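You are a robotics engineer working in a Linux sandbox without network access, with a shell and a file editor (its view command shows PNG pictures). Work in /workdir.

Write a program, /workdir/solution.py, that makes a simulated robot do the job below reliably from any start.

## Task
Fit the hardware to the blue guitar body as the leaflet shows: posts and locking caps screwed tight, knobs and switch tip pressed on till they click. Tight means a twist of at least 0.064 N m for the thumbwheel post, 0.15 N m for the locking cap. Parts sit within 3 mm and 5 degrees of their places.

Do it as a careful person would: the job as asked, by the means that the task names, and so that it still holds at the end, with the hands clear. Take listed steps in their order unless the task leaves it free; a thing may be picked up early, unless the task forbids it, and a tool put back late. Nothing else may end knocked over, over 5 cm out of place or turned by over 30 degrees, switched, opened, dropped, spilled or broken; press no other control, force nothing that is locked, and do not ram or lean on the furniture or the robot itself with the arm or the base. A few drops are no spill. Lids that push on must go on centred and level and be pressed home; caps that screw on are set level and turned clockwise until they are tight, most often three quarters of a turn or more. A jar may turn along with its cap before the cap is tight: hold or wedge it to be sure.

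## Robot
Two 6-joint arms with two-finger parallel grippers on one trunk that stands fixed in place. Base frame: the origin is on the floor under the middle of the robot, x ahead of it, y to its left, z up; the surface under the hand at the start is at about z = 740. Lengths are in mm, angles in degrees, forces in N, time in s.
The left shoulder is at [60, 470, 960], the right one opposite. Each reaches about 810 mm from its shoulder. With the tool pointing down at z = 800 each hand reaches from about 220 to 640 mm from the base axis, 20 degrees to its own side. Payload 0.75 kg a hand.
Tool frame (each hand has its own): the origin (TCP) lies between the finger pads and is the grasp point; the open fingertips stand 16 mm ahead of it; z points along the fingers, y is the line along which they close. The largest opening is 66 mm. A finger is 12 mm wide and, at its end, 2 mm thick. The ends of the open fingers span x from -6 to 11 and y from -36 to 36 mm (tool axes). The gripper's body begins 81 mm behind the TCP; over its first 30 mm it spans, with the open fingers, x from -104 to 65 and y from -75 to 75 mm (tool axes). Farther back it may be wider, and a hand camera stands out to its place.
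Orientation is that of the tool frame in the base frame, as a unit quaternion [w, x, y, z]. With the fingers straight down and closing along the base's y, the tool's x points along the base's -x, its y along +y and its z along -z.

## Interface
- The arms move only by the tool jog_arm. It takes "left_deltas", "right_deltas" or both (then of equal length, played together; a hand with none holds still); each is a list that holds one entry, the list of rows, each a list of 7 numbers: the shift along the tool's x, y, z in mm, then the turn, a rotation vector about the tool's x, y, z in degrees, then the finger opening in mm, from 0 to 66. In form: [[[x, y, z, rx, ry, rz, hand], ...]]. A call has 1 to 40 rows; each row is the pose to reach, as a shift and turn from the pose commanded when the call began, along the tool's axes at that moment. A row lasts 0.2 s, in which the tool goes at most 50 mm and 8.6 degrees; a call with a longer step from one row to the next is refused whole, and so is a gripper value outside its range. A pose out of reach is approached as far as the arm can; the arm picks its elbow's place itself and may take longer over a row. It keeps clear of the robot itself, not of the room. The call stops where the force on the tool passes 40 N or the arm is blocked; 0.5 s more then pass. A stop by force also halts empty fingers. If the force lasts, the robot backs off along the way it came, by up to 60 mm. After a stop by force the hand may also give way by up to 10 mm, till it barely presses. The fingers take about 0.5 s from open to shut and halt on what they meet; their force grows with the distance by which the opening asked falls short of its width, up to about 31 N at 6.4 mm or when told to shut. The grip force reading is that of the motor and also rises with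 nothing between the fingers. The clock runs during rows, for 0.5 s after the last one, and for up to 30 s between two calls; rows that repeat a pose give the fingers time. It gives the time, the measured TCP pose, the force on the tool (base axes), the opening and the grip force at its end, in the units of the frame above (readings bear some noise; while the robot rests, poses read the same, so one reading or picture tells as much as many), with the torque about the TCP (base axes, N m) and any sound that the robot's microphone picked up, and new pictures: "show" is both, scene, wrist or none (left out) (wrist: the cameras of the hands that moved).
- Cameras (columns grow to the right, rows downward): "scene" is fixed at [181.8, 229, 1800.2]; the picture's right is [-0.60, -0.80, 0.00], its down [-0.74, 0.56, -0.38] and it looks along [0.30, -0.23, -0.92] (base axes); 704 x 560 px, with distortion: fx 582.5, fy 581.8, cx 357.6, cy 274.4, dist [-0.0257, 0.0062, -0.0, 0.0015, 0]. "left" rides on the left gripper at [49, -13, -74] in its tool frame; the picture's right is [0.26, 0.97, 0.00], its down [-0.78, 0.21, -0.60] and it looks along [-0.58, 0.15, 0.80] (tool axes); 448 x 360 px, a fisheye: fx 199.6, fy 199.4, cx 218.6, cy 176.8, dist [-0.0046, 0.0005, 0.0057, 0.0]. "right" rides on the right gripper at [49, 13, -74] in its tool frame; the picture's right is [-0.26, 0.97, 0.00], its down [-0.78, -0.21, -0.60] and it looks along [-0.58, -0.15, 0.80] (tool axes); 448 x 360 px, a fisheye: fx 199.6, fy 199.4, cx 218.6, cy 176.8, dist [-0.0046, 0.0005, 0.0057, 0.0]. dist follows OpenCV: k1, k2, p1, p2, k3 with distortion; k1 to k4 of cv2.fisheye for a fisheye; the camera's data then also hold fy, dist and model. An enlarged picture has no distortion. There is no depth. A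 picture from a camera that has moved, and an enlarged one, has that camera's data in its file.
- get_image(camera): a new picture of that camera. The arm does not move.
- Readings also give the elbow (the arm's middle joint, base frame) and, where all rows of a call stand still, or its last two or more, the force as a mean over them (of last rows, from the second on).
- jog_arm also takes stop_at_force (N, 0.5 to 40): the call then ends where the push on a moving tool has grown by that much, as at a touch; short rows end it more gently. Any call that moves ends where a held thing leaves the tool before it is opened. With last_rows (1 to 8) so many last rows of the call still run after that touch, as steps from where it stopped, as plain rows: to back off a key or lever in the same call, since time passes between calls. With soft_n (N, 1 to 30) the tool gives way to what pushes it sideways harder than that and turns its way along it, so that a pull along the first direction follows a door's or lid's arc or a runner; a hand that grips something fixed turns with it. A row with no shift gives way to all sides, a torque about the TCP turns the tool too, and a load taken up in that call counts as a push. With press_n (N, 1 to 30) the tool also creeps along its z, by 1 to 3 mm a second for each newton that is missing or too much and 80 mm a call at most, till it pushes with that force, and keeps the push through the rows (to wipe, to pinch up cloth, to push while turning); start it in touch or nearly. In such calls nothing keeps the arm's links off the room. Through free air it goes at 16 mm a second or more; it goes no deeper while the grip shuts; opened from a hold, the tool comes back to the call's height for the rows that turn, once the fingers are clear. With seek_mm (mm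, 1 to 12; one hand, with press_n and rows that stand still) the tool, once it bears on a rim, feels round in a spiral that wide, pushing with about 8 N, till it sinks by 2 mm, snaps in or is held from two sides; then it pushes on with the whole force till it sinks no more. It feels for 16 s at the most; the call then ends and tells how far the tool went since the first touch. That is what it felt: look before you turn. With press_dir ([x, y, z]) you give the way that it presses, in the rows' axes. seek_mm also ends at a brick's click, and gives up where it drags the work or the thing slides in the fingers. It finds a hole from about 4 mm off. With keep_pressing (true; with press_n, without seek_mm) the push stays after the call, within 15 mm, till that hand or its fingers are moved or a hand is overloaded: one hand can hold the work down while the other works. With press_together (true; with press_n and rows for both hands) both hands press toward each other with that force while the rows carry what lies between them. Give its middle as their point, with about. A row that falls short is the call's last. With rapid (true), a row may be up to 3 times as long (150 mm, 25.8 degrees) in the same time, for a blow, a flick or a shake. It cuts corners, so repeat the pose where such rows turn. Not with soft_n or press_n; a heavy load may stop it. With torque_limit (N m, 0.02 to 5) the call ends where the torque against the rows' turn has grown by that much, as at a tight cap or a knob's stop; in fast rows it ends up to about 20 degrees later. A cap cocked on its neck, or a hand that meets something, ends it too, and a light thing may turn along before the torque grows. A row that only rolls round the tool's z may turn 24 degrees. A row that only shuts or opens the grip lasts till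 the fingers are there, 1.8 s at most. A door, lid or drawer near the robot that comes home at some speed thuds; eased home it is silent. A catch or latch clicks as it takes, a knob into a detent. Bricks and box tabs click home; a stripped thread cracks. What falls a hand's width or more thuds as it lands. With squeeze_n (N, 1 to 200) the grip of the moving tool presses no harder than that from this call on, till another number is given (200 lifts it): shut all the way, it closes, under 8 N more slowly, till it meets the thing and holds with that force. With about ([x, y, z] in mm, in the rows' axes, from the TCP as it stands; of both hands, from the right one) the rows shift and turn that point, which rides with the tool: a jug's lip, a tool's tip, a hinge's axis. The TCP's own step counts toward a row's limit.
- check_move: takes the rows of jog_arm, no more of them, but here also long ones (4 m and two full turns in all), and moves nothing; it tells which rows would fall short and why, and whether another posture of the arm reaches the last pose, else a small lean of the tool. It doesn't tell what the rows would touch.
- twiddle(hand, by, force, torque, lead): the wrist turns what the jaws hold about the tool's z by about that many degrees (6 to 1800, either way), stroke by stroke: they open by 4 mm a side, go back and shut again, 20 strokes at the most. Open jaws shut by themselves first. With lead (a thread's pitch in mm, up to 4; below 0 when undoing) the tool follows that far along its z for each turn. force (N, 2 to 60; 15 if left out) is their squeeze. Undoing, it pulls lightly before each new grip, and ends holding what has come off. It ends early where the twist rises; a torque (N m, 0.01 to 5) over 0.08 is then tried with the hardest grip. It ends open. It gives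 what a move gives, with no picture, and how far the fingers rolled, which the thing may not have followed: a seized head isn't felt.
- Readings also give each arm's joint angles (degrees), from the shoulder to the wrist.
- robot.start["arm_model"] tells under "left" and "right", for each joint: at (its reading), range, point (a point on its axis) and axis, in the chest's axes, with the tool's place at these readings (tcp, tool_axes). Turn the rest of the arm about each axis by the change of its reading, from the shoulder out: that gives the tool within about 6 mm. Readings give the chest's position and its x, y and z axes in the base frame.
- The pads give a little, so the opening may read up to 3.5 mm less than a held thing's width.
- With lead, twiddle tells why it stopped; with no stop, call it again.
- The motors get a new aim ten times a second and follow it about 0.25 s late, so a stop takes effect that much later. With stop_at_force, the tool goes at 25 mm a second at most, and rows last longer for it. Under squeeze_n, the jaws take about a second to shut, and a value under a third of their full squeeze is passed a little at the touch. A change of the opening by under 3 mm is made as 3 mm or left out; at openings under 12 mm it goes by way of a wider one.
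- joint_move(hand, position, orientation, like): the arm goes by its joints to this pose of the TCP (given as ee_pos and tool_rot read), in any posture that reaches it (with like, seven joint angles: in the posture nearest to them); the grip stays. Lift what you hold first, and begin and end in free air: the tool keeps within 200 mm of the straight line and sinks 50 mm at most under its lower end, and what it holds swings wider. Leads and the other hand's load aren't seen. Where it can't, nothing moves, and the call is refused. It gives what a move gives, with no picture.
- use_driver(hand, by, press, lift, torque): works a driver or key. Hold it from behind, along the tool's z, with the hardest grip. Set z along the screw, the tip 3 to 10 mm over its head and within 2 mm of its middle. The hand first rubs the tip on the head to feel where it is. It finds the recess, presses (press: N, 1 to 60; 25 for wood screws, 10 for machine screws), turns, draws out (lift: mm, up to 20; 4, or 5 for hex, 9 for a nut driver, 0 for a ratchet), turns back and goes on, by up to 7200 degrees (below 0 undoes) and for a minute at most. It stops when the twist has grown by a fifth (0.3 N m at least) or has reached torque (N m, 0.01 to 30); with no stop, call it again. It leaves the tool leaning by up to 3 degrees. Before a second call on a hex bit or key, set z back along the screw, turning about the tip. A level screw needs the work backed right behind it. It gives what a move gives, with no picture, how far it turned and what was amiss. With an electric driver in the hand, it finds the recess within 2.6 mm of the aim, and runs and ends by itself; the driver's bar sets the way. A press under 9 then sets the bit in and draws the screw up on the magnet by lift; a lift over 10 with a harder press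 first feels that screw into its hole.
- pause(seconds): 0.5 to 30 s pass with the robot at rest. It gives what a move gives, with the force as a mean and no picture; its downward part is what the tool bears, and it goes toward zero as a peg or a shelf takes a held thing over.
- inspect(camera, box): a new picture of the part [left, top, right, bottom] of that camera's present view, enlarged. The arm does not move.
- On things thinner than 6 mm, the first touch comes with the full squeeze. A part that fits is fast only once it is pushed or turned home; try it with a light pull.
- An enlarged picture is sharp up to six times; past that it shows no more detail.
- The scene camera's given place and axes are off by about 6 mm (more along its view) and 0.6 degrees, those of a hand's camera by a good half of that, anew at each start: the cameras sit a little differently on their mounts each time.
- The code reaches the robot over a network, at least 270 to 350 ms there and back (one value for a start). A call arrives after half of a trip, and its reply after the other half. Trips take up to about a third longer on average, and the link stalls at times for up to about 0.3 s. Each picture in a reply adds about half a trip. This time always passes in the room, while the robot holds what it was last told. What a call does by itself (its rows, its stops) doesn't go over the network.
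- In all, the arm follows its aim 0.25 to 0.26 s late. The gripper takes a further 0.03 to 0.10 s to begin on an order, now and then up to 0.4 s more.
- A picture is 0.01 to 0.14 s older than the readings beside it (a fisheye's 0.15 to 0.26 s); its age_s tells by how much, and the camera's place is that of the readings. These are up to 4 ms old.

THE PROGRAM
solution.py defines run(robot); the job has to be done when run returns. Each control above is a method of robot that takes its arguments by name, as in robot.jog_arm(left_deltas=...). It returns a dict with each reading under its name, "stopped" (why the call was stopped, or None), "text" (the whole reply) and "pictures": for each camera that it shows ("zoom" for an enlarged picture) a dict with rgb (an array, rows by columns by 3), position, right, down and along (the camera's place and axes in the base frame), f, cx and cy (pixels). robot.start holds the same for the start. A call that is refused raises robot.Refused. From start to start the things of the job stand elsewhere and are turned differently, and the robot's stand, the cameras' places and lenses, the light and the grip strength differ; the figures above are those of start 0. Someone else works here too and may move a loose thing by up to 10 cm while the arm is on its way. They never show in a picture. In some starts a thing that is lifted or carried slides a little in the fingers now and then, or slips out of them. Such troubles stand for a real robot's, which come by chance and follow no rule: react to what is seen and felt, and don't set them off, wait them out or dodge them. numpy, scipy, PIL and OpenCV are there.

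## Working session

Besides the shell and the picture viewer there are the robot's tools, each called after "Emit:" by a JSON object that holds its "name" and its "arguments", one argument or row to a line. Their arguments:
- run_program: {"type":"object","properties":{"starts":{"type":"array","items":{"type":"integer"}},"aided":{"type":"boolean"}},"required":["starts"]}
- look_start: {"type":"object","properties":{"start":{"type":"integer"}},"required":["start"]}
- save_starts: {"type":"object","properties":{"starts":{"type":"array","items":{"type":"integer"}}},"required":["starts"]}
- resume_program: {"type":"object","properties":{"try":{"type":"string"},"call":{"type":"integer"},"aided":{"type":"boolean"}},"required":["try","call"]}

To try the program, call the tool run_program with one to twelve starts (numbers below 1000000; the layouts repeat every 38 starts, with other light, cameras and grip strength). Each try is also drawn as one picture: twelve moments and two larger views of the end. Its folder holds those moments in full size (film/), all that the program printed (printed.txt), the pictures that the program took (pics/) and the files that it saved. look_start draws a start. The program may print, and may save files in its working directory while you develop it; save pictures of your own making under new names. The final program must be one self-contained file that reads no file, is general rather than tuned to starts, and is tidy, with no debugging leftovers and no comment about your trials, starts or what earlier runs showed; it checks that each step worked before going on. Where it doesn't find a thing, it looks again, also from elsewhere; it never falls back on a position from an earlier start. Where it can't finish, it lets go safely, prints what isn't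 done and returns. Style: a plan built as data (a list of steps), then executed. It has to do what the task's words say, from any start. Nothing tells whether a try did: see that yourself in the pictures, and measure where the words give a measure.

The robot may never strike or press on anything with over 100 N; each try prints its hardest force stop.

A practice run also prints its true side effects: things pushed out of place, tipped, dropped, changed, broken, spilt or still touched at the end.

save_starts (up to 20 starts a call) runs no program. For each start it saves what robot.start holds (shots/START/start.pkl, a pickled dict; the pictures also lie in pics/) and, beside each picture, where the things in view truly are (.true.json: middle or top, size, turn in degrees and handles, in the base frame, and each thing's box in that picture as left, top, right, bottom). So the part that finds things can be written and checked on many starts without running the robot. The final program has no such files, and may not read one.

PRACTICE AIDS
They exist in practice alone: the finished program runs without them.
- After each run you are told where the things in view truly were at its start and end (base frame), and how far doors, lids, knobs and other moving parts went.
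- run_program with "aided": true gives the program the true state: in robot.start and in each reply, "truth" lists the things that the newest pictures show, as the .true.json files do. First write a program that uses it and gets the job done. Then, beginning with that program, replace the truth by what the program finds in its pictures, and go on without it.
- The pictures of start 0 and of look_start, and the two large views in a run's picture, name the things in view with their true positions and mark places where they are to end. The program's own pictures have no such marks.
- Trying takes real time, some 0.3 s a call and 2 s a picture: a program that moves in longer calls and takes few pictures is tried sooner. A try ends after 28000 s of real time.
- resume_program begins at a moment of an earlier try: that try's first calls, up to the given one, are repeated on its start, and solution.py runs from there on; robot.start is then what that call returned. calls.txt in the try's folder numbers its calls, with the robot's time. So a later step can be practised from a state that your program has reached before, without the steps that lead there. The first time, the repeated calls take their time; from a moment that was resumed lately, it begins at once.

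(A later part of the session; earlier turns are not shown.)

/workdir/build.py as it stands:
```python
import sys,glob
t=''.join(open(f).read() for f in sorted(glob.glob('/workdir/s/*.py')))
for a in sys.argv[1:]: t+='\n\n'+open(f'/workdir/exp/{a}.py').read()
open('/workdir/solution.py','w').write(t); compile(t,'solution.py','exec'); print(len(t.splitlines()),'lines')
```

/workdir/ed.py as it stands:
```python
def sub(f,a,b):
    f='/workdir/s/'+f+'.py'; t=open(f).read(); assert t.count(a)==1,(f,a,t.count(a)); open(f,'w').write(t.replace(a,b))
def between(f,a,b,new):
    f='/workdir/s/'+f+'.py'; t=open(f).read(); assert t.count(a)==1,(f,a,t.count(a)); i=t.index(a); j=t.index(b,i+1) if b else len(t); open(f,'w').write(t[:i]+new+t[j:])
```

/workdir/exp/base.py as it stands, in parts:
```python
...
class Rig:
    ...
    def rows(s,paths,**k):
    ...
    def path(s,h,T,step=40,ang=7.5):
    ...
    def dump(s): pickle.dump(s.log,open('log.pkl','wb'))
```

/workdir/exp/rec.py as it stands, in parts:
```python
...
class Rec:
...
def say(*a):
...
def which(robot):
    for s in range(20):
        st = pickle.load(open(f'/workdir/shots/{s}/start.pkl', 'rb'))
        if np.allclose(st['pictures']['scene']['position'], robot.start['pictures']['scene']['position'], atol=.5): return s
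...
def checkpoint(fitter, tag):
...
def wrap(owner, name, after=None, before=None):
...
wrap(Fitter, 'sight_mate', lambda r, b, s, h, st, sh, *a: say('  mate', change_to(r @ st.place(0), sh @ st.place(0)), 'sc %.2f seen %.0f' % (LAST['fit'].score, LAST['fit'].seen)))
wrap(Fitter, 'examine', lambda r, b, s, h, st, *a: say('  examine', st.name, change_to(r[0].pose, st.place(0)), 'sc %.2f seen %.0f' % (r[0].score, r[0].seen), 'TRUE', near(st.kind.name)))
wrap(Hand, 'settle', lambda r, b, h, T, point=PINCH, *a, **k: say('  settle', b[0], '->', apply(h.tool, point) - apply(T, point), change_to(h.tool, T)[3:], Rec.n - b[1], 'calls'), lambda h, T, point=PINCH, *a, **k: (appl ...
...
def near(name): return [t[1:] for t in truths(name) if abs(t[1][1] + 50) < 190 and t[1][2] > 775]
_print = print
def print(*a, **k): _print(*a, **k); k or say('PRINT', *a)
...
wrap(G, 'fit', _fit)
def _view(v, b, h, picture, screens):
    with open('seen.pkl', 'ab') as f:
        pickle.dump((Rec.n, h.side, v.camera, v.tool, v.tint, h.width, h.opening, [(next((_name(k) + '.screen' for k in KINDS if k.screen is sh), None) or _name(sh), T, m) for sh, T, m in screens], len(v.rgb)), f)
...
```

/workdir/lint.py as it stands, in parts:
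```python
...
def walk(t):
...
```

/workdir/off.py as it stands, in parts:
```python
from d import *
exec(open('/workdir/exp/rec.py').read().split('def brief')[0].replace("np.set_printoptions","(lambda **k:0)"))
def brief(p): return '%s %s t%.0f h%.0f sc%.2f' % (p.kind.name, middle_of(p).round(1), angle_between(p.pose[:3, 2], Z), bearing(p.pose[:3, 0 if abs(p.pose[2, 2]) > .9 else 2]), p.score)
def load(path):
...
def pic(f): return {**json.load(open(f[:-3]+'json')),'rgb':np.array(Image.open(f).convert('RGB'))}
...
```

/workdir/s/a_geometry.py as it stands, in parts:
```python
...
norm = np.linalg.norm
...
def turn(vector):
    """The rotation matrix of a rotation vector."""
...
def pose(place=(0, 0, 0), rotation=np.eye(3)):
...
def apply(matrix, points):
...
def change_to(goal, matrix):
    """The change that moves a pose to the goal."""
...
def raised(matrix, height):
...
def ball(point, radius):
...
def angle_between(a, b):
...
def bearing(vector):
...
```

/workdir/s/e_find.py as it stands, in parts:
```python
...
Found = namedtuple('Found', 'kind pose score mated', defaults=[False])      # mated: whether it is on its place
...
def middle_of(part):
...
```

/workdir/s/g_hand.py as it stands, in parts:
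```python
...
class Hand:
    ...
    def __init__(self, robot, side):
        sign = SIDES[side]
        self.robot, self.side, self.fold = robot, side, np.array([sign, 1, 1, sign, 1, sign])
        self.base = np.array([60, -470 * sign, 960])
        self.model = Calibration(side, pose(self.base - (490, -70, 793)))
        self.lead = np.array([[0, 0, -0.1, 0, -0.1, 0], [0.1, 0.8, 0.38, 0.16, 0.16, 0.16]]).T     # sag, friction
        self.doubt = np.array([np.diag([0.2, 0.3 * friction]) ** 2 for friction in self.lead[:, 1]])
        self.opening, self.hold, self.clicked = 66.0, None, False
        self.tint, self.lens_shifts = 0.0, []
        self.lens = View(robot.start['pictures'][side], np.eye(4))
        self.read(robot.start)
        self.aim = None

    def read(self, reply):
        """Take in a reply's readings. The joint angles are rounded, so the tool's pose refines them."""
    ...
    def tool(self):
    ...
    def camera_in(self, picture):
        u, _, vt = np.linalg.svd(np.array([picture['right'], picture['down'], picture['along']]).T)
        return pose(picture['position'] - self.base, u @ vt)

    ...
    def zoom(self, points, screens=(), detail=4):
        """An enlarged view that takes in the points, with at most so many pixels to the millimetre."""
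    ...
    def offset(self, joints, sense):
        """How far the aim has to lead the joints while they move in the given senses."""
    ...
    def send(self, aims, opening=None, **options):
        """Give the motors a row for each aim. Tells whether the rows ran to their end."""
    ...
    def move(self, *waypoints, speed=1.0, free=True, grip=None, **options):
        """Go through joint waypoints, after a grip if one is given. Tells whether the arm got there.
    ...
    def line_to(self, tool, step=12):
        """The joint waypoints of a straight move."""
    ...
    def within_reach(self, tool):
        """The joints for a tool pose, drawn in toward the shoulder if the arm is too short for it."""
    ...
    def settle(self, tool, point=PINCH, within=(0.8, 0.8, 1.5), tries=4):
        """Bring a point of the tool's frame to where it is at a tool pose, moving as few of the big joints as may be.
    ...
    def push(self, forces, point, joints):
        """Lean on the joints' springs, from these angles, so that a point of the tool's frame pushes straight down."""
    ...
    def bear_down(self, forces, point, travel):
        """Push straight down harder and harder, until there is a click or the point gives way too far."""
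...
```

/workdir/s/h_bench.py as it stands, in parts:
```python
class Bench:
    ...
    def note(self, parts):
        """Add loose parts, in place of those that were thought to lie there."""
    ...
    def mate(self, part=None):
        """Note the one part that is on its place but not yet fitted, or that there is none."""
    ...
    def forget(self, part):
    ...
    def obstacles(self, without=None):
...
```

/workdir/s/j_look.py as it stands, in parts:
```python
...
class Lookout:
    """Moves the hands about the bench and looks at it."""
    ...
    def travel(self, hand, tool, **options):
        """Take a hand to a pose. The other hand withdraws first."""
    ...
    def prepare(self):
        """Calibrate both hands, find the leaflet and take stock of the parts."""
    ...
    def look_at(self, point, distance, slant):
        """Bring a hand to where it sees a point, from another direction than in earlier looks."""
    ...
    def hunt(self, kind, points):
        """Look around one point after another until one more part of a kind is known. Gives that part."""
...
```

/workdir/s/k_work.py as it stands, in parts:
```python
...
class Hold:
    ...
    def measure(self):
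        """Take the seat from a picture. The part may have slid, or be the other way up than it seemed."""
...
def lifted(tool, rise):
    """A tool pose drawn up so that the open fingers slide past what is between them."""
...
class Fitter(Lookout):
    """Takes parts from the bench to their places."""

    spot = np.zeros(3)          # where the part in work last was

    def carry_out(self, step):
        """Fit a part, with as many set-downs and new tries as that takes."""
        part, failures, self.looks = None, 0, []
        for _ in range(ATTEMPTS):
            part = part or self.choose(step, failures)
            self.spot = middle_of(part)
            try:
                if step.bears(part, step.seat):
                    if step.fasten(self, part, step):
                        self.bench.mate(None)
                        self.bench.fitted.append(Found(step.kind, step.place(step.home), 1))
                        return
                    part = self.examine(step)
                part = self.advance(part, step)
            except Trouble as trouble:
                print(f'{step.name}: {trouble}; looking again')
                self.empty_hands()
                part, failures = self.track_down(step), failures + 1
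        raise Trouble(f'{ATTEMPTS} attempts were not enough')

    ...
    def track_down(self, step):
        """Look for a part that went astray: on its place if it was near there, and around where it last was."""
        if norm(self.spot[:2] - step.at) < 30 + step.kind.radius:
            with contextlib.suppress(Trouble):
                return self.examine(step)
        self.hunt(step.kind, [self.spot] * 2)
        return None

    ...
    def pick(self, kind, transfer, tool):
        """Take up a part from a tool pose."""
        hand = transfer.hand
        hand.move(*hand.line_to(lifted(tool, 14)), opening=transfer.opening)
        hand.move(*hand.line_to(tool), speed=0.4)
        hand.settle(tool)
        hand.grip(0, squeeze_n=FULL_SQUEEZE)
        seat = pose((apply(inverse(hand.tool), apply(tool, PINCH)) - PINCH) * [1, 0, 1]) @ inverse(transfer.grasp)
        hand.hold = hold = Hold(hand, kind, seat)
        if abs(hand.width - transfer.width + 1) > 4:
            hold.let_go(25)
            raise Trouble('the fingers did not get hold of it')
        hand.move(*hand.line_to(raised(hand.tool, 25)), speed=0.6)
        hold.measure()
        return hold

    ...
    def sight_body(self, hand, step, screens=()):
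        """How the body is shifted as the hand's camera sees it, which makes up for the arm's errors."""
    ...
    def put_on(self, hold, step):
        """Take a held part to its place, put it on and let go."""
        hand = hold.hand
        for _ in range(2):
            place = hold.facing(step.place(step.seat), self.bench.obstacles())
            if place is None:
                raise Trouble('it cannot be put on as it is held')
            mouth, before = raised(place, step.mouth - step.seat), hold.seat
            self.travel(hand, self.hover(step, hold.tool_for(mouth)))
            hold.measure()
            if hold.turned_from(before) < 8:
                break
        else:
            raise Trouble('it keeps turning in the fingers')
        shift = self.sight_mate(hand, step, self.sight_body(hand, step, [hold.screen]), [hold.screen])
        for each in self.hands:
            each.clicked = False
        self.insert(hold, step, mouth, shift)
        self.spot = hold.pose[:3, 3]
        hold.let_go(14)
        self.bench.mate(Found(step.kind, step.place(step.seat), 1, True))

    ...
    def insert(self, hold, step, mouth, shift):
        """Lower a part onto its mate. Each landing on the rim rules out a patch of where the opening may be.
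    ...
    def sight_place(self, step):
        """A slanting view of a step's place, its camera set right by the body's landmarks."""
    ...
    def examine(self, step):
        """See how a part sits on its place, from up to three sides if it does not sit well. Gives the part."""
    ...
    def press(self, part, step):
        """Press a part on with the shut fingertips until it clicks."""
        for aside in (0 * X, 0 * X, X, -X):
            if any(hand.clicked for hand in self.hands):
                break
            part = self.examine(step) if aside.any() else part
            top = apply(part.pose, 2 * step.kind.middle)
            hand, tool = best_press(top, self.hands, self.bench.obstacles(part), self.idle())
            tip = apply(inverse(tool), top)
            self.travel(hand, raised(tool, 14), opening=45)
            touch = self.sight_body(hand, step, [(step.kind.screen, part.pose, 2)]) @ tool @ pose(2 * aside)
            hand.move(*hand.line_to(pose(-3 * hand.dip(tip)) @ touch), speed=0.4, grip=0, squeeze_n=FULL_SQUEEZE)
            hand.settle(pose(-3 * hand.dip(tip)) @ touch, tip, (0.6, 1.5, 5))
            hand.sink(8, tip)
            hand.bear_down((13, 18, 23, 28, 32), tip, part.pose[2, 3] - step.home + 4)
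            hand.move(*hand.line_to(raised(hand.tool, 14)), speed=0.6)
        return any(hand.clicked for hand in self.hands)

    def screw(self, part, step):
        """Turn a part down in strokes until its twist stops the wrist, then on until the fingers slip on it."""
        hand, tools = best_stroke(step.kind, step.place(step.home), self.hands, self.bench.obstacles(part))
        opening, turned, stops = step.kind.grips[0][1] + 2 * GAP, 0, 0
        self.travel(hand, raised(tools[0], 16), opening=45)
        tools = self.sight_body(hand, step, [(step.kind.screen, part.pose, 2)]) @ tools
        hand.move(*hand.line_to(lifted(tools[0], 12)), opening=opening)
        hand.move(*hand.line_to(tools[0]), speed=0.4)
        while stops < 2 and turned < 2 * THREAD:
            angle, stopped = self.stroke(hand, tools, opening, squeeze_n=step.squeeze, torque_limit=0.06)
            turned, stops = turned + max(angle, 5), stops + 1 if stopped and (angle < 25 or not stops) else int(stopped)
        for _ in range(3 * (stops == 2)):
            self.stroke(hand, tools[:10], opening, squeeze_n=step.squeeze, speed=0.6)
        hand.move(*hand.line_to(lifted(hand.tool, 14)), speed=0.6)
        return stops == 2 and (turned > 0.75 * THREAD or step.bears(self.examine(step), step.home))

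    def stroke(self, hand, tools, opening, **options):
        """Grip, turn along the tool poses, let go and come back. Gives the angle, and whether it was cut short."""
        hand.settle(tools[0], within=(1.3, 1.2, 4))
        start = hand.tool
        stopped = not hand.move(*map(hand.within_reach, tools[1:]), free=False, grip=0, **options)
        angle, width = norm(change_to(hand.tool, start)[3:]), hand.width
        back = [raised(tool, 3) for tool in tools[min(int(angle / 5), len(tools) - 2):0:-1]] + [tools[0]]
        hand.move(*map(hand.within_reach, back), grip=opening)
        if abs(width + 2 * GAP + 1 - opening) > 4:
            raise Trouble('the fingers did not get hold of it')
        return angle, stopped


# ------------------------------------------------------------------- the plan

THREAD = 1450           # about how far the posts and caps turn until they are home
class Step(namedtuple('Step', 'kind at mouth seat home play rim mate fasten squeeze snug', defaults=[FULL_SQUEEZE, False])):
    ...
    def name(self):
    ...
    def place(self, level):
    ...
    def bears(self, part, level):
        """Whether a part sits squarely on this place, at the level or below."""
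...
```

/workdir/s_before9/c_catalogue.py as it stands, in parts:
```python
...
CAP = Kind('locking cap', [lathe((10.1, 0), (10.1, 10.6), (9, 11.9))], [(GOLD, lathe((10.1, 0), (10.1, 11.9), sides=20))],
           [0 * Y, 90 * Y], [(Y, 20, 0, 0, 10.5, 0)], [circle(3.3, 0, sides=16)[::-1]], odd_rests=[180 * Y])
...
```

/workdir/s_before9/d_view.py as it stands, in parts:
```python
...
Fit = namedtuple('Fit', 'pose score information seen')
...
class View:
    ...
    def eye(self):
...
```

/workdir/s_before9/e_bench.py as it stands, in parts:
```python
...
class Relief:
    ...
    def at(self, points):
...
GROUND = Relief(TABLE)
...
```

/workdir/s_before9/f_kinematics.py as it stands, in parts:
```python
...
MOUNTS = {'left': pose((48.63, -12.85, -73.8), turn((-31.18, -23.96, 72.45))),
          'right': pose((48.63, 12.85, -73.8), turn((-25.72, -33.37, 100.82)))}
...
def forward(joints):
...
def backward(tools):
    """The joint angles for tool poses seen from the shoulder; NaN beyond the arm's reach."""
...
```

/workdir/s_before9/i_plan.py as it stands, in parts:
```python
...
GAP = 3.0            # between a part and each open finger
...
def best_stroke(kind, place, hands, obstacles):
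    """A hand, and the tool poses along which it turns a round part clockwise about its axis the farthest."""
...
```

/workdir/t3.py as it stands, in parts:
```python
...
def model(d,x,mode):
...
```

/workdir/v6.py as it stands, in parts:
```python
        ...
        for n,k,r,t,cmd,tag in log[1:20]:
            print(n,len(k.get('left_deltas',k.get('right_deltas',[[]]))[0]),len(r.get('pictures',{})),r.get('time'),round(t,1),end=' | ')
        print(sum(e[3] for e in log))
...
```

```bash
cd /workdir && cat > /tmp/e2.py <<'EOF'
import sys; sys.path.insert(0,'/workdir')
from ed import *
sub('k_work',"    spot = np.zeros(3)          # where the part in work last was\n","    origin = spot = np.zeros(3)          # where the part in work set out from, and where it last was\n")
sub('k_work',"            self.spot = middle_of(part)\n","            self.origin = self.spot = middle_of(part)\n")
sub('k_work',"on its place if it was near there, and around where it last was.","on its place if it was near there, and back along its way.")
sub('k_work',"        self.hunt(step.kind, [self.spot] * 2)\n","        self.hunt(step.kind, np.linspace(self.spot, self.origin, int(norm(self.spot - self.origin) / 120) + 2))\n")
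sub('k_work',"""        for each in self.hands:
            each.clicked = False
""","")
sub('k_work',"""        hand = transfer.hand
        hand.move(*hand.line_to(lifted(tool, 14)), opening""","""        for hand in self.hands:
            hand.clicked = False
        hand = transfer.hand
        hand.move(*hand.line_to(lifted(tool, 14)), opening""")
sub('k_work',"(13, 18, 23, 28, 32)","(13, 18, 23, 28)")
between('k_work',"    def screw(self","    def stroke(self",'''    def screw(self, part, step):
        """Screw a part tight. If that fails, undo it so that it can be set anew."""
        turned, tight = self.twist(part, step, 2 * THREAD)
        if tight and (turned > 0.75 * THREAD or step.bears(self.examine(step), step.home)):
            return True
        self.twist(part, step, -min(turned, THREAD) - 180)
        return False

    def twist(self, part, step, most):
        """Turn a part in strokes, at the most so far. Gives how far it went, and whether it got tight.

        Once its twist has stopped the wrist twice, the last strokes go on while the fingers slip on it.
        """
        hand, tools = best_stroke(step.kind, step.place(step.home), self.hands, self.bench.obstacles(part))
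        tools, options = (tools, {'torque_limit': 0.06}) if most > 0 else (tools[::-1], {})
        opening, turned, stops = step.kind.grips[0][1] + 2 * GAP, 0, 0
        self.travel(hand, raised(tools[0], 16), opening=45)
        tools = self.sight_body(hand, step, [(step.kind.screen, part.pose, 2)]) @ tools
        hand.move(*hand.line_to(lifted(tools[0], 12)), opening=opening)
        hand.move(*hand.line_to(tools[0]), speed=0.4)
        while stops < 2 and turned < abs(most):
            angle, stopped = self.stroke(hand, tools, opening, squeeze_n=step.squeeze, **options)
            turned += max(angle, 5)
            stops += stopped and (angle < 25 or turned > 0.75 * THREAD)
        for _ in range(3 * (stops == 2)):
            self.stroke(hand, tools[:10], opening, squeeze_n=step.squeeze, speed=0.6)
        hand.move(*hand.line_to(lifted(hand.tool, 14)), speed=0.6)
        return turned, stops == 2

''')
t=open('/workdir/exp/rec.py').read()
a=t.index("wrap(Fitter, 'examine'"); b=t.index("\n",a)
t=t[:a]+"""wrap(Fitter, 'examine', lambda r, b, s, st: say('  examine', st.name, change_to(r.pose, st.place(0)), 'sc %.2f views %d' % (r.score, len(LAST['views'])), 'BEARS' if st.bears(r, st.seat) else 'PERCHED'))
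wrap(Fitter, 'sight_place', lambda r, b, s, st: say('  sighted', s.out[0].side, 'slant %.0f bearing %.0f dist %.0f' % (angle_between(r.eye - st.place(st.seat)[:3, 3], Z), bearing(r.eye - st.place(0)[:3, 3]), norm(r.eye - st.place(st.seat)[:3, 3]))))
wrap(Fitter, 'stroke', lambda r, b, s, h, *a, **k: say('  turn %.0f' % r[0], 'STOP' if r[1] else ''))
wrap(Fitter, 'twist', lambda r, b, s, *a: say('  twisted', r))
wrap(Fitter, 'sinks_in', lambda r, b, s, hold, st, mouth: say('  sinks', r, change_to(hold.pose, mouth)))"""+t[b:]
t=t.replace("""def _view(v, b""","""def _place(v, b, s, st):
    with open('places.pkl', 'ab') as f: pickle.dump((Rec.n, next(i for i, p in enumerate(PLAN) if p.name == st.name), v.camera), f)
wrap(Fitter, 'sight_place', _place)
def _view(v, b""")
open('/workdir/exp/rec.py','w').write(t)
EOF
python3 /tmp/e2.py; cat > exp/x4.py <<'EOF'
JOBS = {3: [19, 0, 1, 2, 3], 9: [19, 0, 1, 2, 3], 11: [19, 13, 14], 13: [19, 13, 15], 14: [19, 13, 15], 12: [19, 13, 14], 17: [19, 5, 4], 19: [19, 4, 5], 8: [19, 4, 5], 0: [19, 16, 17, 18], 15: [19, 16, 17, 18], 1: [19, 4, 5, 6, 7, 8, 9]}
LIMIT = 660
def watch(hold):
    seat = hold.seat; hold.measure(); say('  HELD', hold.pose[:3, 3], 'tilt', change_to(hold.pose, np.eye(4))[3:5] * 0 + np.degrees(hold.pose[:2, 2])); hold.seat = seat
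def _pushed(r, b, h, F, p, q):
    if h.hold: watch(h.hold)
wrap(Hand, 'push', _pushed)
_sinks = Fitter.sinks_in
def sinks(self, hold, step, mouth):
    if not step.snug or not LAST['hard']: return _sinks(self, hold, step, mouth)
    hand, point = hold.hand, hold.seat[:3, 3]; start = hand.tool; watch(hold)
    hand.bear_down((6, 10, 14, 18, 22), point, 12)
    if not hand.clicked and hold.height < mouth[2, 3] - 2:
        for way in (X, -X, Y, -Y):
            for size in (1, 2):
                joints = hand.within_reach(pose(way * size) @ raised(start, apply(hand.tool, point)[2] - apply(start, point)[2]))
                say('WIGGLE', way * size); hand.push([14] * 4, point, joints)
                if hand.clicked: break
            if hand.clicked: break
        hand.push([10, 5, 0], point, hand.joints)
    say('  sinks hard', hand.clicked, change_to(hold.pose, mouth))
    return hand.clicked or hold.height < mouth[2, 3] - 2
Fitter.sinks_in = sinks
def calibrate_twist(self, part, step):
    hand, tools = best_stroke(step.kind, step.place(step.home), self.hands, self.bench.obstacles(part)); opening = step.kind.grips[0][1] + 2 * GAP
    self.travel(hand, raised(tools[0], 16), opening=45)
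    tools = self.sight_body(hand, step, [(step.kind.screen, part.pose, 2)]) @ tools
    hand.move(*hand.line_to(lifted(tools[0], 12)), opening=opening); hand.move(*hand.line_to(tools[0]), speed=0.4)
    for grip in (opening, 0):
        hand.settle(tools[0], within=(0.7, 1.2, 4)); hand.grip(grip, squeeze_n=step.squeeze); out = []
        for k in range(1, 6):
            q0, q1 = hand.model.joints(tools[k - 1]), hand.model.joints(tools[k])
            hand.send([q + hand.offset(q, np.sign(q1 - q0)) for q in np.linspace(q0, q1, 5)[1:]] + [q1 + hand.offset(q1, np.sign(q1 - q0))] * 2)
            F, T = np.array(hand.reply[hand.side + '_ft_force']), np.array(hand.reply[hand.side + '_ft_torque'])
            out.append(T[2] + np.cross(hand.tool[:3, 3] - step.place(0)[:3, 3], F)[2] / 1000)
            say('  CALT', grip, k, 'T', T, 'F', F, 'lag', q1 - hand.joints)
        say('CALIBRATION twist', step.kind.name, 'grip', grip, np.array(out), hand.reply[hand.side + '_finger_force'])
        hand.move(*map(hand.within_reach, tools[4::-1]), grip=opening)
    hand.move(*hand.line_to(lifted(hand.tool, 14)), speed=0.6)
_screw, _press = Fitter.screw, Fitter.press
def screw(self, part, step):
    if LAST['skip']: return True
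    done = _screw(self, part, step); say('SCREWED', done, near(step.kind.name))
    if step.kind is CAP: calibrate_twist(self, part, step)
    self.examine(step); return done
def press(self, part, step):
    was = any(h.clicked for h in self.hands); done = _press(self, part, step); say('PRESSED', done, 'held' if was else 'tips')
    if not was: self.examine(step)
    return done
PLAN = [s._replace(fasten={_screw: screw, _press: press}.get(s.fasten, s.fasten)) for s in PLAN]
def run(robot):
    s = which(robot); robot = Rec(robot); t0 = time.process_time(); n = 0; LAST['skip'] = 6 in JOBS[s]; LAST['hard'] = s in (3, 11, 14, 17, 0, 9)
    if LAST['skip']:
        for k in range(4, 13):
            p = PLAN[k]; PLAN[k] = p._replace(home=p.home + 3.3) if k < 6 else p._replace(mouth=p.mouth + 3.3, seat=p.seat + 3.3, home=p.home + 3.3, mate=(p.mate[0], raised(p.mate[1], 3.3), p.mate[2]))
    try:
        fitter = Fitter(robot); fitter.prepare(); say('cpu', time.process_time() - t0, sorted(p.kind.name[:3] for p in fitter.bench.loose), len(fitter.bench.loose))
        for k in JOBS[s]:
            if Rec.t > LIMIT - (230 if k in (4, 5, 14, 15) and not LAST['skip'] else 50): break
            step = PLAN[k]; say('STEP', step.name); checkpoint(fitter, k)
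            if k != 19 or s % 2: say('ABSENT'); fitter.sight_place(step)
            try: fitter.carry_out(step)
            except Trouble as e: say('FAILED', e)
    except Exception: say(traceback.format_exc()); _print(traceback.format_exc()[-100:])
    say('cpu', time.process_time() - t0)
ATTEMPTS = 7
_choose = Fitter.advance
def advance(self, *a):
    if Rec.t > LIMIT: raise RuntimeError('late')
    return _choose(self, *a)
Fitter.advance = advance
EOF
python3 build.py rec x4 && python3 lint.py | grep -v attr; cat bm.py | head -30; cat bn.py | head -30; ls *.py
```

```text
2237 lines
from off import *
import re
NAMES={'black humbucker':BLACK_PICKUP,'cream':CREAM_PICKUP,'ring':RING,'bridge':BRIDGE,'saddle':SADDLE,'tailpiece':TAILPIECE,'post':POST,'cap':CAP,'knob':KNOB,'tip':TIP}
def truth(s):
    t=json.load(open(f'/workdir/shots/{s}/pics/000_scene.true.json')); L=[v for v in t.values() if isinstance(v,list)][0]
    o=np.array([441.5+OFF[s][0],-6+OFF[s][1],792.7])
    return [(next(k for n,k in NAMES.items() if n in x['name']),np.array(x['centre'])-o,x['tilt'],x['yaw']) for x in L if any(n in x['name'] for n in NAMES) and 'knob' not in x['name']]
def items(runs=None):
    out=[]
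    for run in runs or sorted(os.path.basename(r) for r in glob.glob('/workdir/runs/009_*')):
        s=int(run.split('start')[1]); T=truth(s); txt=open(f'/workdir/runs/{run}/dev.txt').read(); R=Run(run)
        for m in re.finditer(r'found (knob|switch tip|thumbwheel post) \[(.*?)\] t(\d+) h(\S+) sc(\S+)',txt):
            p=np.array(m[2].split(),float); k=TIP if 'tip' in m[1] else KNOB
            if all(norm((p-t[1])[:2])>14 for t in T) and not ('post' in m[1] and (p[0]>-150)): T.append((k,p,int(m[3]) if 'post' not in m[1] else 0,None))
        picks=[(int(m[1]),np.array(m[2].split(),float)) for m in re.finditer(r'\[(\d+) \d+\] plan .*? \[(.*?)\]',txt)]
        grabs=[int(m[1]) for m in re.finditer(r'\[(\d+) \d+\]   measure ',txt)]
        for k,p,tilt,yaw in T:
            mine=[n for n,q in picks if norm((p-q)[:2])<14]; end=1e9
            for n in mine:
                nxt=min([a for a,q in picks if a>n]+[1e9])
                if any(n<g<nxt for g in grabs) or (s,k) in((4,BLACK_PICKUP),) or (s==2 and k is KNOB and p[0]<-140) or (s==10 and k is POST and p[0]<50): end=min(end,n+3*any(n<g<nxt for g in grabs))
            for n in R.S:
                if n<end and n in R.P:
                    cam=R.S[n][2]; d=norm(cam[:3,3]-p)
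                    if d<420 and angle_between(cam[:3,3]-p,Z)<80 and (p-cam[:3,3])@cam[:3,2]>20: out.append((run,n,KINDS.index(k),p,tilt,yaw))
    res=[]; last=None
    for it in sorted(out,key=lambda i:i[:2]):
        if it[:2]!=last: v=RUN(it[0]).view(it[1]); last=it[:2]
        k=KINDS[it[2]]; pts=it[3]+np.array([[1,0,0],[-1,0,0],[0,1,0],[0,-1,0],[0,0,0]])*k.radius*.85
        if v.shows(pts).all() and not (GROUND.at(v.on_level(v.project(pts),0))==0).any(): res.append(it+(scale_at(v,it[3]),angle_between(v.eye-it[3],Z)))
"""recognition benchmark: bn.py kinds(comma) [stride]"""
from bm import *
import multiprocessing as mp, collections
cv2.setNumThreads(1)
I=pickle.load(open('bm.pkl','rb'))
def one(i):
    run,n,k,p,tilt,yaw,sc,sl=I[i]; v=RUN(run).view(n); t=time.process_time()
    if 'coarser' in globals(): v=coarser(v,p)
    classify(v,FITTINGS); kind=KINDS[k]
    out=[search(c,[v],v.project(p),max(10,kind.radius/3)) for c in KINDS if (c.radius>30)==(kind.radius>30)]
    return i,[(KINDS.index(f.kind),f.pose,f.score) for f in out],time.process_time()-t
def chosen(ks,most):
    out=[]
    for k in ks:
        L=[i for i,it in enumerate(I) if it[2]==k and it[6]>1.0]; out+=L[::max(1,len(L)//most)]
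    return out
if __name__=='__main__':
    ks=list(map(int,sys.argv[1].split(','))); R=mp.Pool(2).map(one,chosen(ks,int(sys.argv[2]))); pickle.dump(R,open('bn.pkl','wb'))
    for k in ks:
        rows=[]; conf=collections.Counter()
        for i,out,t in R:
            run,n,kk,p,tilt,yaw,sc,sl=I[i]
            if kk!=k: continue
            me=next(o for o in out if o[0]==k); other=max((o for o in out if o[0]!=k),key=lambda o:o[2])
            e=apply(me[1],KINDS[k].middle)-p; dt=abs(angle_between(me[1][:3,2],Z)-tilt)
            rows.append((me[2],me[2]-other[2],norm(e[:2]),abs(e[2]),dt,t))
            if other[2]>me[2]: conf[KINDS[other[0]].name]+=1
        r=np.array(rows); print(f'{KINDS[k].name:16} n{len(r)} score',np.percentile(r[:,0],[5,25,50]),'margin',np.percentile(r[:,1],[5,25,50]),'xy>5:',(r[:,2]>5).sum(),'z>3:',(r[:,3]>3).sum(),'tilt>7:',(r[:,4]>7).sum(),'t %.2f'%r[:,5].mean(),dict(conf))
bm.py
bn.py
build.py
d.py
dev.py
ed.py
g1.py
g10.py
g11.py
g12.py
g13.py
g14.py
g15.py
g16.py
g17.py
g18.py
g19.py
g2.py
g20.py
g21.py
g3.py
g4.py
g5.py
g6.py
g7.py
g8.py
g9.py
h1.py
h2.py
h3.py
h4.py
h5.py
h6.py
h7.py
h8.py
k1.py
k10.py
k2.py
k3.py
k4.py
k5.py
k6.py
k7.py
k8.py
k9.py
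lg.py
lint.py
m1.py
m2.py
m3.py
m4.py
mkdata.py
off.py
rp.py
sh.py
solution.py
st.py
t1.py
t2.py
t3.py
v1.py
v2.py
v3.py
v4.py
v5.py
v6.py
v7.py
```

```bash
cd /workdir && ls runs/011_start*/state_* | head -40; cat > mock.py <<'EOF'
"""mock.py STATE steps : run steps against a kinematic stand-in (no vision) to catch slips in the code"""
from off import *
import traceback
class Mock:
    class Refused(Exception): pass
    def __init__(s,f): s.f=f; s.cmd={h.side:forward(h.joints) for h in f.hands}; s.w={h.side:h.width for h in f.hands}; s.t=0; s.n=0; s.want=20; s.turns=0; s.pic=pic(sorted(glob.glob('/workdir/runs/011_start0/pics/*zoom.png'))[0])
    def reply(s,stopped=None,text=''):
        r={'text':text,'stopped':stopped}; s.n+=1
        for h in s.f.hands:
            q=backward(s.cmd[h.side]); q=q-h.offset(q,0); T=forward(q); h.mockq=q
            r.update({f'{h.side}_joint angles':np.insert(q*h.fold,2,0),f'{h.side}_ee_pos':T[:3,3]+h.base,f'{h.side}_tool_rot':np.roll(Rotation.from_matrix(T[:3,:3]).as_quat(),1),f'{h.side}_grip_width':s.w[h.side]})
        return r
    def jog_arm(s,**k):
        side='left' if 'left_deltas' in k else 'right'; rows=np.array(k[side+'_deltas'][0]); assert np.isfinite(rows).all() and len(rows)<=40; json.dumps(k)
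        s.cmd[side]=s.cmd[side]@pose(rows[-1,:3],turn(rows[-1,3:6])); s.w[side]=rows[-1,6] or s.want; s.t+=len(rows)*.2+.9
        if 'torque_limit' in k: s.turns+=1
        return s.reply('torque' if 'torque_limit' in k and s.turns%14 in(13,0) else None,'snap' if sys._getframe(2).f_code.co_name=='push' else '')
    def joint_move(s,hand,position,orientation):
        h=next(h for h in s.f.hands if h.side==hand); s.cmd[hand]=pose(position-h.base,Rotation.from_quat(np.roll(orientation,-1)).as_matrix()); return s.reply()
    def inspect(s,camera,box):
        h=next(h for h in s.f.hands if h.side==camera); C=pose(np.median(h.lens_shifts,axis=0))@forward(h.joints)@MOUNTS[camera]; s.t+=.6
        return {'pictures':{'zoom':{**s.pic,'position':C[:3,3]+h.base,'right':C[:3,0],'down':C[:3,1],'along':C[:3,2]}}}
def fit(views,shape,start,spread,reach,expected=None): return Fit(start,.7,np.eye(6),50)
def again(self,hand,part):
    self.bench.forget(part); v=hand.zoom(ball(middle_of(part),20)); part=Found(part.kind,part.pose,.7); self.bench.note([part]); return part,v
Lookout.look_again=again
Lookout.survey=lambda s,p: s.look_at(np.array([*p[:2],GROUND.at(p)],float),250,22)
_pick=Fitter.pick
def pick(s,kind,tr,tool): M.want=tr.width-1; return _pick(s,kind,tr,tool)
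Fitter.pick=pick
_sp=Fitter.sight_place
def sp(s,st):
    v=_sp(s,st); d=v.eye-st.place(st.seat)[:3,3]; LOG.append('%s%.0f/%.0f'%(s.out[0].side[0],angle_between(d,Z),norm(d))); return v
Fitter.sight_place=sp
_bs=best_stroke
def best_stroke(*a):
    r=_bs(*a); LOG.append('stroke %s %d lean %.0f'%(r[0].side,5*len(r[1])-5,angle_between(r[1][0][:3,2],-Z))); return r
_plan=plan
def plan(*a):
    r=_plan(*a); LOG.append('[%s %s %.0f>%.0f]'%(r.hand.side[0],'F' if r.final else 'via',angle_between((r.source@r.grasp)[:3,2],-Z),angle_between((r.target@r.grasp)[:3,2],-Z))); return r
def state(path):
    f=load(path); f.bench.loose=[Found(p.kind,p.pose,p.score) for p in f.bench.loose]; f.bench.fitted=[Found(p.kind,p.pose,1) for p in f.bench.fitted]; return f
if __name__=='__main__':
    f=state(sys.argv[1]); M=Mock(f)
    for h in f.hands: h.robot=M; h.aim=None; h.learn=lambda *a:0; h.lead[:,1]*=.1
    for k in eval(sys.argv[2]):
        LOG=[]; t=time.process_time(); t0=M.t
        try: f.carry_out(PLAN[k])
        except Exception: traceback.print_exc()
        print(k,PLAN[k].name,'sim %.0f cpu %.0f'%(M.t-t0,time.process_time()-t),*LOG,flush=True)
    if len(sys.argv)>3: exec(sys.argv[3])
EOF
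timeout 550 python3 mock.py $(ls runs/011_start6/state_*_19.pkl) 'range(20)'
```

```text
runs/011_start0/state_108_6.pkl
runs/011_start0/state_130_7.pkl
runs/011_start0/state_49_4.pkl
runs/011_start1/state_50_19.pkl
runs/011_start10/state_170_4.pkl
runs/011_start10/state_264_6.pkl
runs/011_start10/state_301_7.pkl
runs/011_start10/state_58_19.pkl
runs/011_start16/state_111_6.pkl
runs/011_start16/state_138_7.pkl
runs/011_start16/state_60_4.pkl
runs/011_start18/state_220_19.pkl
runs/011_start18/state_91_14.pkl
runs/011_start2/state_55_19.pkl
runs/011_start4/state_170_4.pkl
runs/011_start4/state_55_19.pkl
runs/011_start5/state_219_19.pkl
runs/011_start5/state_94_14.pkl
runs/011_start6/state_178_4.pkl
runs/011_start6/state_54_19.pkl
runs/011_start7/state_55_19.pkl
runs/011_start8/state_171_6.pkl
runs/011_start8/state_195_7.pkl
runs/011_start8/state_53_4.pkl
0 black pickup at (0, 0) sim 267 cpu 6
cream pickup at (0, -88): it is not on its place; looking again
1 cream pickup at (0, -88) sim 333 cpu 9 r34/155 r43/154 r31/156 r15/157 r62/150 r62/150
pickup ring at (0, 0): it is not on its place; looking again
pickup ring at (0, 0): it is not on its place; looking again
2 pickup ring at (0, 0) sim 477 cpu 11 r36/153 r46/153 r33/153 r6/154 r65/152 r65/152 r33/153 r65/152 r65/152 r65/152 r65/152 r6/154
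3 pickup ring at (0, -88) sim 268 cpu 6
thumbwheel post at (43, 44): it is not on its place; looking again
thumbwheel post at (43, 44): it does not go in; setting it aside
thumbwheel post at (43, 44): it is not on its place; looking again
4 thumbwheel post at (43, 44) sim 448 cpu 16 r43/142 r30/143 r43/142 r61/138 r3/145 r61/138 r30/143 r61/138 r61/138 r61/138 r30/143 r3/145
5 thumbwheel post at (-43, 44) sim 208 cpu 5
6 bridge at (0, 44) sim 208 cpu 5
saddle at (26.25, 44): it is not on its place; looking again
saddle at (26.25, 44): it is not on its place; looking again
saddle at (26.25, 44): it is not on its place; looking again
saddle at (26.25, 44): it is not on its place; looking again
saddle at (26.25, 44): it is not on its place; looking again
saddle at (26.25, 44): it is not on its place; looking again
7 saddle at (26.25, 44) sim 909 cpu 21 r32/135 r35/135 r64/132 r64/132 l64/132 l32/174 r32/135 r64/132 r22/136 r22/136 r64/132 r64/132 r64/132 r64/132 r64/132 r32/135 l64/132 l64/171 r3/136 r64/132 r64/132 r64/132 r22/136 r64/132 r32/135 l64/132 l64/132 r22/136 r64/132 r64/132 r64/132 r64/132 r32/135 l32/174 l32/174 r22/136
8 saddle at (15.75, 44) sim 207 cpu 4
9 saddle at (5.25, 44) sim 207 cpu 4
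10 saddle at (-5.25, 44) sim 207 cpu 4
11 saddle at (-15.75, 44) sim 207 cpu 5
12 saddle at (-26.25, 44) sim 207 cpu 4
tailpiece at (0, 92): it is not on its place; looking again
tailpiece at (0, 92): it is not on its place; looking again
13 tailpiece at (0, 92) sim 410 cpu 10 r32/157 r35/157 r64/154 r64/154 l55/155 l64/154 r32/157 r23/158 l64/154 l55/155 l64/154 l23/158
locking cap at (43, 92): it is not on its place; looking again
locking cap at (43, 92): it is not on its place; looking again
14 locking cap at (43, 92) sim 416 cpu 10 r32/136 r45/135 r64/133 l64/133 l32/136 r64/133 r13/137 r32/136 r45/135 l64/133 l32/136 r64/133
15 locking cap at (-43, 92) sim 226 cpu 5
knob at (-92, 18): it is not on its place; looking again
knob at (-92, 18): it is not on its place; looking again
knob at (-92, 18): it cannot be put on as it is held; setting it aside
knob at (-92, 18): there is no place to set it down; looking again
16 knob at (-92, 18) sim 404 cpu 12 r34/139 r34/139 r32/140 r63/136 r25/140 r63/136 r32/140 r63/136 r63/136 r25/140 r22/140 r63/136
17 knob at (-108, 72) sim 167 cpu 4
18 knob at (-92, 128) sim 168 cpu 4
switch tip at (78, -144): it is not on its place; looking again
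19 switch tip at (78, -144) sim 277 cpu 6 r31/137 r34/137 r44/136 r6/139 r63/134 r63/134Traceback (most recent call last):
  File "/workdir/mock.py", line 48, in <module>
    try: f.carry_out(PLAN[k])
         ~~~~~~~~~~~^^^^^^^^^
  File "/workdir/s/k_work.py", line 109, in carry_out
    part = part or self.choose(step, failures)
                   ~~~~~~~~~~~^^^^^^^^^^^^^^^^
  File "/workdir/s/k_work.py", line 138, in choose
    raise Trouble(f'no {step.kind.name} is to be seen')
d.Trouble: no black pickup is to be seen
Traceback (most recent call last):
  File "/workdir/mock.py", line 48, in <module>
    try: f.carry_out(PLAN[k])
         ~~~~~~~~~~~^^^^^^^^^
  File "/workdir/s/k_work.py", line 109, in carry_out
    part = part or self.choose(step, failures)
                   ~~~~~~~~~~~^^^^^^^^^^^^^^^^
  File "/workdir/s/k_work.py", line 138, in choose
    raise Trouble(f'no {step.kind.name} is to be seen')
d.Trouble: no cream pickup is to be seen
Traceback (most recent call last):
  File "/workdir/mock.py", line 48, in <module>
    try: f.carry_out(PLAN[k])
         ~~~~~~~~~~~^^^^^^^^^
  File "/workdir/s/k_work.py", line 109, in carry_out
    part = part or self.choose(step, failures)
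                   ~~~~~~~~~~~^^^^^^^^^^^^^^^^
  File "/workdir/s/k_work.py", line 138, in choose
    raise Trouble(f'no {step.kind.name} is to be seen')
d.Trouble: no pickup ring is to be seen
Traceback (most recent call last):
  File "/workdir/mock.py", line 48, in <module>
    try: f.carry_out(PLAN[k])
         ~~~~~~~~~~~^^^^^^^^^
  File "/workdir/s/k_work.py", line 109, in carry_out
    part = part or self.choose(step, failures)
                   ~~~~~~~~~~~^^^^^^^^^^^^^^^^
  File "/workdir/s/k_work.py", line 138, in choose
    raise Trouble(f'no {step.kind.name} is to be seen')
d.Trouble: no pickup ring is to be seen
Traceback (most recent call last):
  File "/workdir/mock.py", line 48, in <module>
    try: f.carry_out(PLAN[k])
         ~~~~~~~~~~~^^^^^^^^^
  File "/workdir/s/k_work.py", line 109, in carry_out
    part = part or self.choose(step, failures)
                   ~~~~~~~~~~~^^^^^^^^^^^^^^^^
  File "/workdir/s/k_work.py", line 138, in choose
    raise Trouble(f'no {step.kind.name} is to be seen')
d.Trouble: no thumbwheel post is to be seen
Traceback (most recent call last):
  File "/workdir/mock.py", line 48, in <module>
    try: f.carry_out(PLAN[k])
         ~~~~~~~~~~~^^^^^^^^^
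  File "/workdir/s/k_work.py", line 109, in carry_out
    part = part or self.choose(step, failures)
                   ~~~~~~~~~~~^^^^^^^^^^^^^^^^
  File "/workdir/s/k_work.py", line 138, in choose
    raise Trouble(f'no {step.kind.name} is to be seen')
d.Trouble: no thumbwheel post is to be seen
Traceback (most recent call last):
  File "/workdir/mock.py", line 48, in <module>
    try: f.carry_out(PLAN[k])
         ~~~~~~~~~~~^^^^^^^^^
  File "/workdir/s/k_work.py", line 109, in carry_out
    part = part or self.choose(step, failures)
                   ~~~~~~~~~~~^^^^^^^^^^^^^^^^
  File "/workdir/s/k_work.py", line 138, in choose
    raise Trouble(f'no {step.kind.name} is to be seen')
d.Trouble: no bridge is to be seen
Traceback (most recent call last):
  File "/workdir/mock.py", line 48, in <module>
    try: f.carry_out(PLAN[k])
         ~~~~~~~~~~~^^^^^^^^^
  File "/workdir/s/k_work.py", line 109, in carry_out
    part = part or self.choose(step, failures)
                   ~~~~~~~~~~~^^^^^^^^^^^^^^^^
  File "/workdir/s/k_work.py", line 138, in choose
    raise Trouble(f'no {step.kind.name} is to be seen')
d.Trouble: no saddle is to be seen
Traceback (most recent call last):
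  File "/workdir/mock.py", line 48, in <module>
    try: f.carry_out(PLAN[k])
         ~~~~~~~~~~~^^^^^^^^^
  File "/workdir/s/k_work.py", line 109, in carry_out
    part = part or self.choose(step, failures)
                   ~~~~~~~~~~~^^^^^^^^^^^^^^^^
  File "/workdir/s/k_work.py", line 138, in choose
    raise Trouble(f'no {step.kind.name} is to be seen')
d.Trouble: no saddle is to be seen
Traceback (most recent call last):
  File "/workdir/mock.py", line 48, in <module>
    try: f.carry_out(PLAN[k])
         ~~~~~~~~~~~^^^^^^^^^
  File "/workdir/s/k_work.py", line 109, in carry_out
    part = part or self.choose(step, failures)
                   ~~~~~~~~~~~^^^^^^^^^^^^^^^^
  File "/workdir/s/k_work.py", line 138, in choose
    raise Trouble(f'no {step.kind.name} is to be seen')
d.Trouble: no saddle is to be seen
Traceback (most recent call last):
  File "/workdir/mock.py", line 48, in <module>
    try: f.carry_out(PLAN[k])
         ~~~~~~~~~~~^^^^^^^^^
  File "/workdir/s/k_work.py", line 109, in carry_out
    part = part or self.choose(step, failures)
                   ~~~~~~~~~~~^^^^^^^^^^^^^^^^
  File "/workdir/s/k_work.py", line 138, in choose
    raise Trouble(f'no {step.kind.name} is to be seen')
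d.Trouble: no saddle is to be seen
Traceback (most recent call last):
  File "/workdir/mock.py", line 48, in <module>
    try: f.carry_out(PLAN[k])
         ~~~~~~~~~~~^^^^^^^^^
  File "/workdir/s/k_work.py", line 109, in carry_out
    part = part or self.choose(step, failures)
                   ~~~~~~~~~~~^^^^^^^^^^^^^^^^
  File "/workdir/s/k_work.py", line 138, in choose
    raise Trouble(f'no {step.kind.name} is to be seen')
d.Trouble: no saddle is to be seen
Traceback (most recent call last):
  File "/workdir/mock.py", line 48, in <module>
    try: f.carry_out(PLAN[k])
         ~~~~~~~~~~~^^^^^^^^^
  File "/workdir/s/k_work.py", line 109, in carry_out
    part = part or self.choose(step, failures)
                   ~~~~~~~~~~~^^^^^^^^^^^^^^^^
  File "/workdir/s/k_work.py", line 138, in choose
    raise Trouble(f'no {step.kind.name} is to be seen')
d.Trouble: no saddle is to be seen
Traceback (most recent call last):
  File "/workdir/mock.py", line 48, in <module>
    try: f.carry_out(PLAN[k])
         ~~~~~~~~~~~^^^^^^^^^
  File "/workdir/s/k_work.py", line 109, in carry_out
    part = part or self.choose(step, failures)
                   ~~~~~~~~~~~^^^^^^^^^^^^^^^^
  File "/workdir/s/k_work.py", line 138, in choose
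    raise Trouble(f'no {step.kind.name} is to be seen')
d.Trouble: no tailpiece is to be seen
Traceback (most recent call last):
  File "/workdir/mock.py", line 48, in <module>
    try: f.carry_out(PLAN[k])
         ~~~~~~~~~~~^^^^^^^^^
  File "/workdir/s/k_work.py", line 109, in carry_out
    part = part or self.choose(step, failures)
                   ~~~~~~~~~~~^^^^^^^^^^^^^^^^
  File "/workdir/s/k_work.py", line 138, in choose
    raise Trouble(f'no {step.kind.name} is to be seen')
d.Trouble: no locking cap is to be seen
Traceback (most recent call last):
  File "/workdir/mock.py", line 48, in <module>
    try: f.carry_out(PLAN[k])
         ~~~~~~~~~~~^^^^^^^^^
  File "/workdir/s/k_work.py", line 109, in carry_out
    part = part or self.choose(step, failures)
                   ~~~~~~~~~~~^^^^^^^^^^^^^^^^
  File "/workdir/s/k_work.py", line 138, in choose
    raise Trouble(f'no {step.kind.name} is to be seen')
d.Trouble: no locking cap is to be seen
Traceback (most recent call last):
  File "/workdir/mock.py", line 48, in <module>
    try: f.carry_out(PLAN[k])
         ~~~~~~~~~~~^^^^^^^^^
  File "/workdir/s/k_work.py", line 109, in carry_out
    part = part or self.choose(step, failures)
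                   ~~~~~~~~~~~^^^^^^^^^^^^^^^^
  File "/workdir/s/k_work.py", line 138, in choose
    raise Trouble(f'no {step.kind.name} is to be seen')
d.Trouble: no knob is to be seen
Traceback (most recent call last):
  File "/workdir/mock.py", line 48, in <module>
    try: f.carry_out(PLAN[k])
         ~~~~~~~~~~~^^^^^^^^^
  File "/workdir/s/k_work.py", line 109, in carry_out
    part = part or self.choose(step, failures)
                   ~~~~~~~~~~~^^^^^^^^^^^^^^^^
  File "/workdir/s/k_work.py", line 138, in choose
    raise Trouble(f'no {step.kind.name} is to be seen')
d.Trouble: no knob is to be seen
Traceback (most recent call last):
  File "/workdir/mock.py", line 48, in <module>
    try: f.carry_out(PLAN[k])
         ~~~~~~~~~~~^^^^^^^^^
  File "/workdir/s/k_work.py", line 109, in carry_out
    part = part or self.choose(step, failures)
                   ~~~~~~~~~~~^^^^^^^^^^^^^^^^
  File "/workdir/s/k_work.py", line 138, in choose
    raise Trouble(f'no {step.kind.name} is to be seen')
d.Trouble: no knob is to be seen
Traceback (most recent call last):
  File "/workdir/mock.py", line 48, in <module>
    try: f.carry_out(PLAN[k])
         ~~~~~~~~~~~^^^^^^^^^
  File "/workdir/s/k_work.py", line 109, in carry_out
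    part = part or self.choose(step, failures)
                   ~~~~~~~~~~~^^^^^^^^^^^^^^^^
  File "/workdir/s/k_work.py", line 138, in choose
    raise Trouble(f'no {step.kind.name} is to be seen')
d.Trouble: no switch tip is to be seen
```

```bash
cd /workdir && python3 - <<'EOF'
t=open('mock.py').read()
t=t.replace("def state(path):","import d; d.fit,d.plan,d.best_stroke=fit,plan,best_stroke\ndef state(path):").replace("except Exception: traceback.print_exc()","except Trouble as e: print('TROUBLE',e)")
open('mock.py','w').write(t)
EOF
(timeout 550 python3 mock.py $(ls runs/011_start6/state_*_19.pkl) 'range(20)' > /tmp/m1.txt 2>&1 & timeout 550 python3 mock.py runs/011_start2/state_55_19.pkl 'range(20)' > /tmp/m2.txt 2>&1; wait; cut -c1-220 /tmp/m1.txt /tmp/m2.txt | tail -70)
```

```text
TROUBLE no black pickup is to be seen
0 black pickup at (0, 0) sim 267 cpu 5
1 cream pickup at (0, -88) sim 75 cpu 1 [l via 38>38] [r F 22>23] r34/155
2 pickup ring at (0, 0) sim 65 cpu 2 [l via 8>8] [r F 8>8] r36/153
3 pickup ring at (0, -88) sim 68 cpu 1 [l via 15>15] [r F 7>8] r36/153
4 thumbwheel post at (43, 44) sim 271 cpu 2 [r F 45>45] r43/142 stroke right 55 lean 25
5 thumbwheel post at (-43, 44) sim 266 cpu 2 [r F 37>53] r30/143 stroke right 180 lean 0
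TROUBLE no bridge is to be seen
6 bridge at (0, 44) sim 185 cpu 5
7 saddle at (26.25, 44) sim 73 cpu 2 [l via 7>8] [r F 22>23] r32/135
8 saddle at (15.75, 44) sim 73 cpu 1 [l via 8>8] [r F 22>23] r32/135
9 saddle at (5.25, 44) sim 73 cpu 1 [l via 15>15] [r F 22>23] r32/135
10 saddle at (-5.25, 44) sim 72 cpu 1 [l via 8>8] [r F 22>23] r32/135
11 saddle at (-15.75, 44) sim 75 cpu 2 [l via 52>53] [r F 30>30] r32/135
12 saddle at (-26.25, 44) sim 79 cpu 2 [l via 37>38] [r F 23>23] r35/135
13 tailpiece at (0, 92) sim 35 cpu 1 [r F 30>30] r32/157
14 locking cap at (43, 92) sim 206 cpu 2 [r F 31>30] r32/136 stroke right 95 lean 35
15 locking cap at (-43, 92) sim 245 cpu 2 [r F 15>15] r35/136 stroke right 155 lean 15
16 knob at (-92, 18) sim 46 cpu 1 [r F 0>0] r34/139
17 knob at (-108, 72) sim 52 cpu 1 [r F 23>23] r32/140
18 knob at (-92, 128) sim 76 cpu 1 [r via 2>6] [r F 36>53] r32/140
19 switch tip at (78, -144) sim 45 cpu 1 [r F 49>38] r31/137
0 black pickup at (0, 0) sim 68 cpu 1 [l via 53>53] [r F 8>8] r34/155
1 cream pickup at (0, -88) sim 66 cpu 1 [l via 23>23] [r F 8>8] r34/155
2 pickup ring at (0, 0) sim 97 cpu 2 [l via 0>0] [r via 0>0] [r F 1>0] r46/153
3 pickup ring at (0, -88) sim 90 cpu 1 [l via 0>0] [r via 0>0] [r F 1>0] r36/153
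4 thumbwheel post at (43, 44) sim 286 cpu 2 [r F 18>30] r21/144 stroke right 60 lean 25
5 thumbwheel post at (-43, 44) sim 267 cpu 2 [r F 38>53] r30/143 stroke right 180 lean 0
6 bridge at (0, 44) sim 35 cpu 1 [r F 15>15] r35/156
7 saddle at (26.25, 44) sim 79 cpu 2 [l via 0>0] [r F 30>30] r32/135
8 saddle at (15.75, 44) sim 70 cpu 1 [l via 0>0] [r F 22>23] r32/135
9 saddle at (5.25, 44) sim 73 cpu 1 [l via 7>8] [r F 22>23] r32/135
10 saddle at (-5.25, 44) sim 74 cpu 1 [l via 23>23] [r F 22>23] r32/135
11 saddle at (-15.75, 44) sim 45 cpu 1 [l F 53>53] l44/134
12 saddle at (-26.25, 44) sim 46 cpu 1 [l F 45>45] l22/136
13 tailpiece at (0, 92) sim 42 cpu 1 [r F 23>23] r35/157
14 locking cap at (43, 92) sim 193 cpu 2 [r F 30>30] r22/136 stroke right 85 lean 35
15 locking cap at (-43, 92) sim 257 cpu 2 [r via 0>0] [r F 38>53] r32/136 stroke right 135 lean 20
16 knob at (-92, 18) sim 47 cpu 1 [r F 0>0] r34/139
17 knob at (-108, 72) sim 46 cpu 1 [r F 0>0] r34/139
18 knob at (-92, 128) sim 51 cpu 1 [r F 15>15] r44/139
TROUBLE no switch tip is to be seen
19 switch tip at (78, -144) sim 203 cpu 5
```

```bash
cd /workdir && python3 -c "
from ed import *
sub('k_work','125 + kind.radius / 2, 42)','125 + kind.radius / 2, 48)')" && python3 build.py rec x4
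```

```text
2237 lines
```

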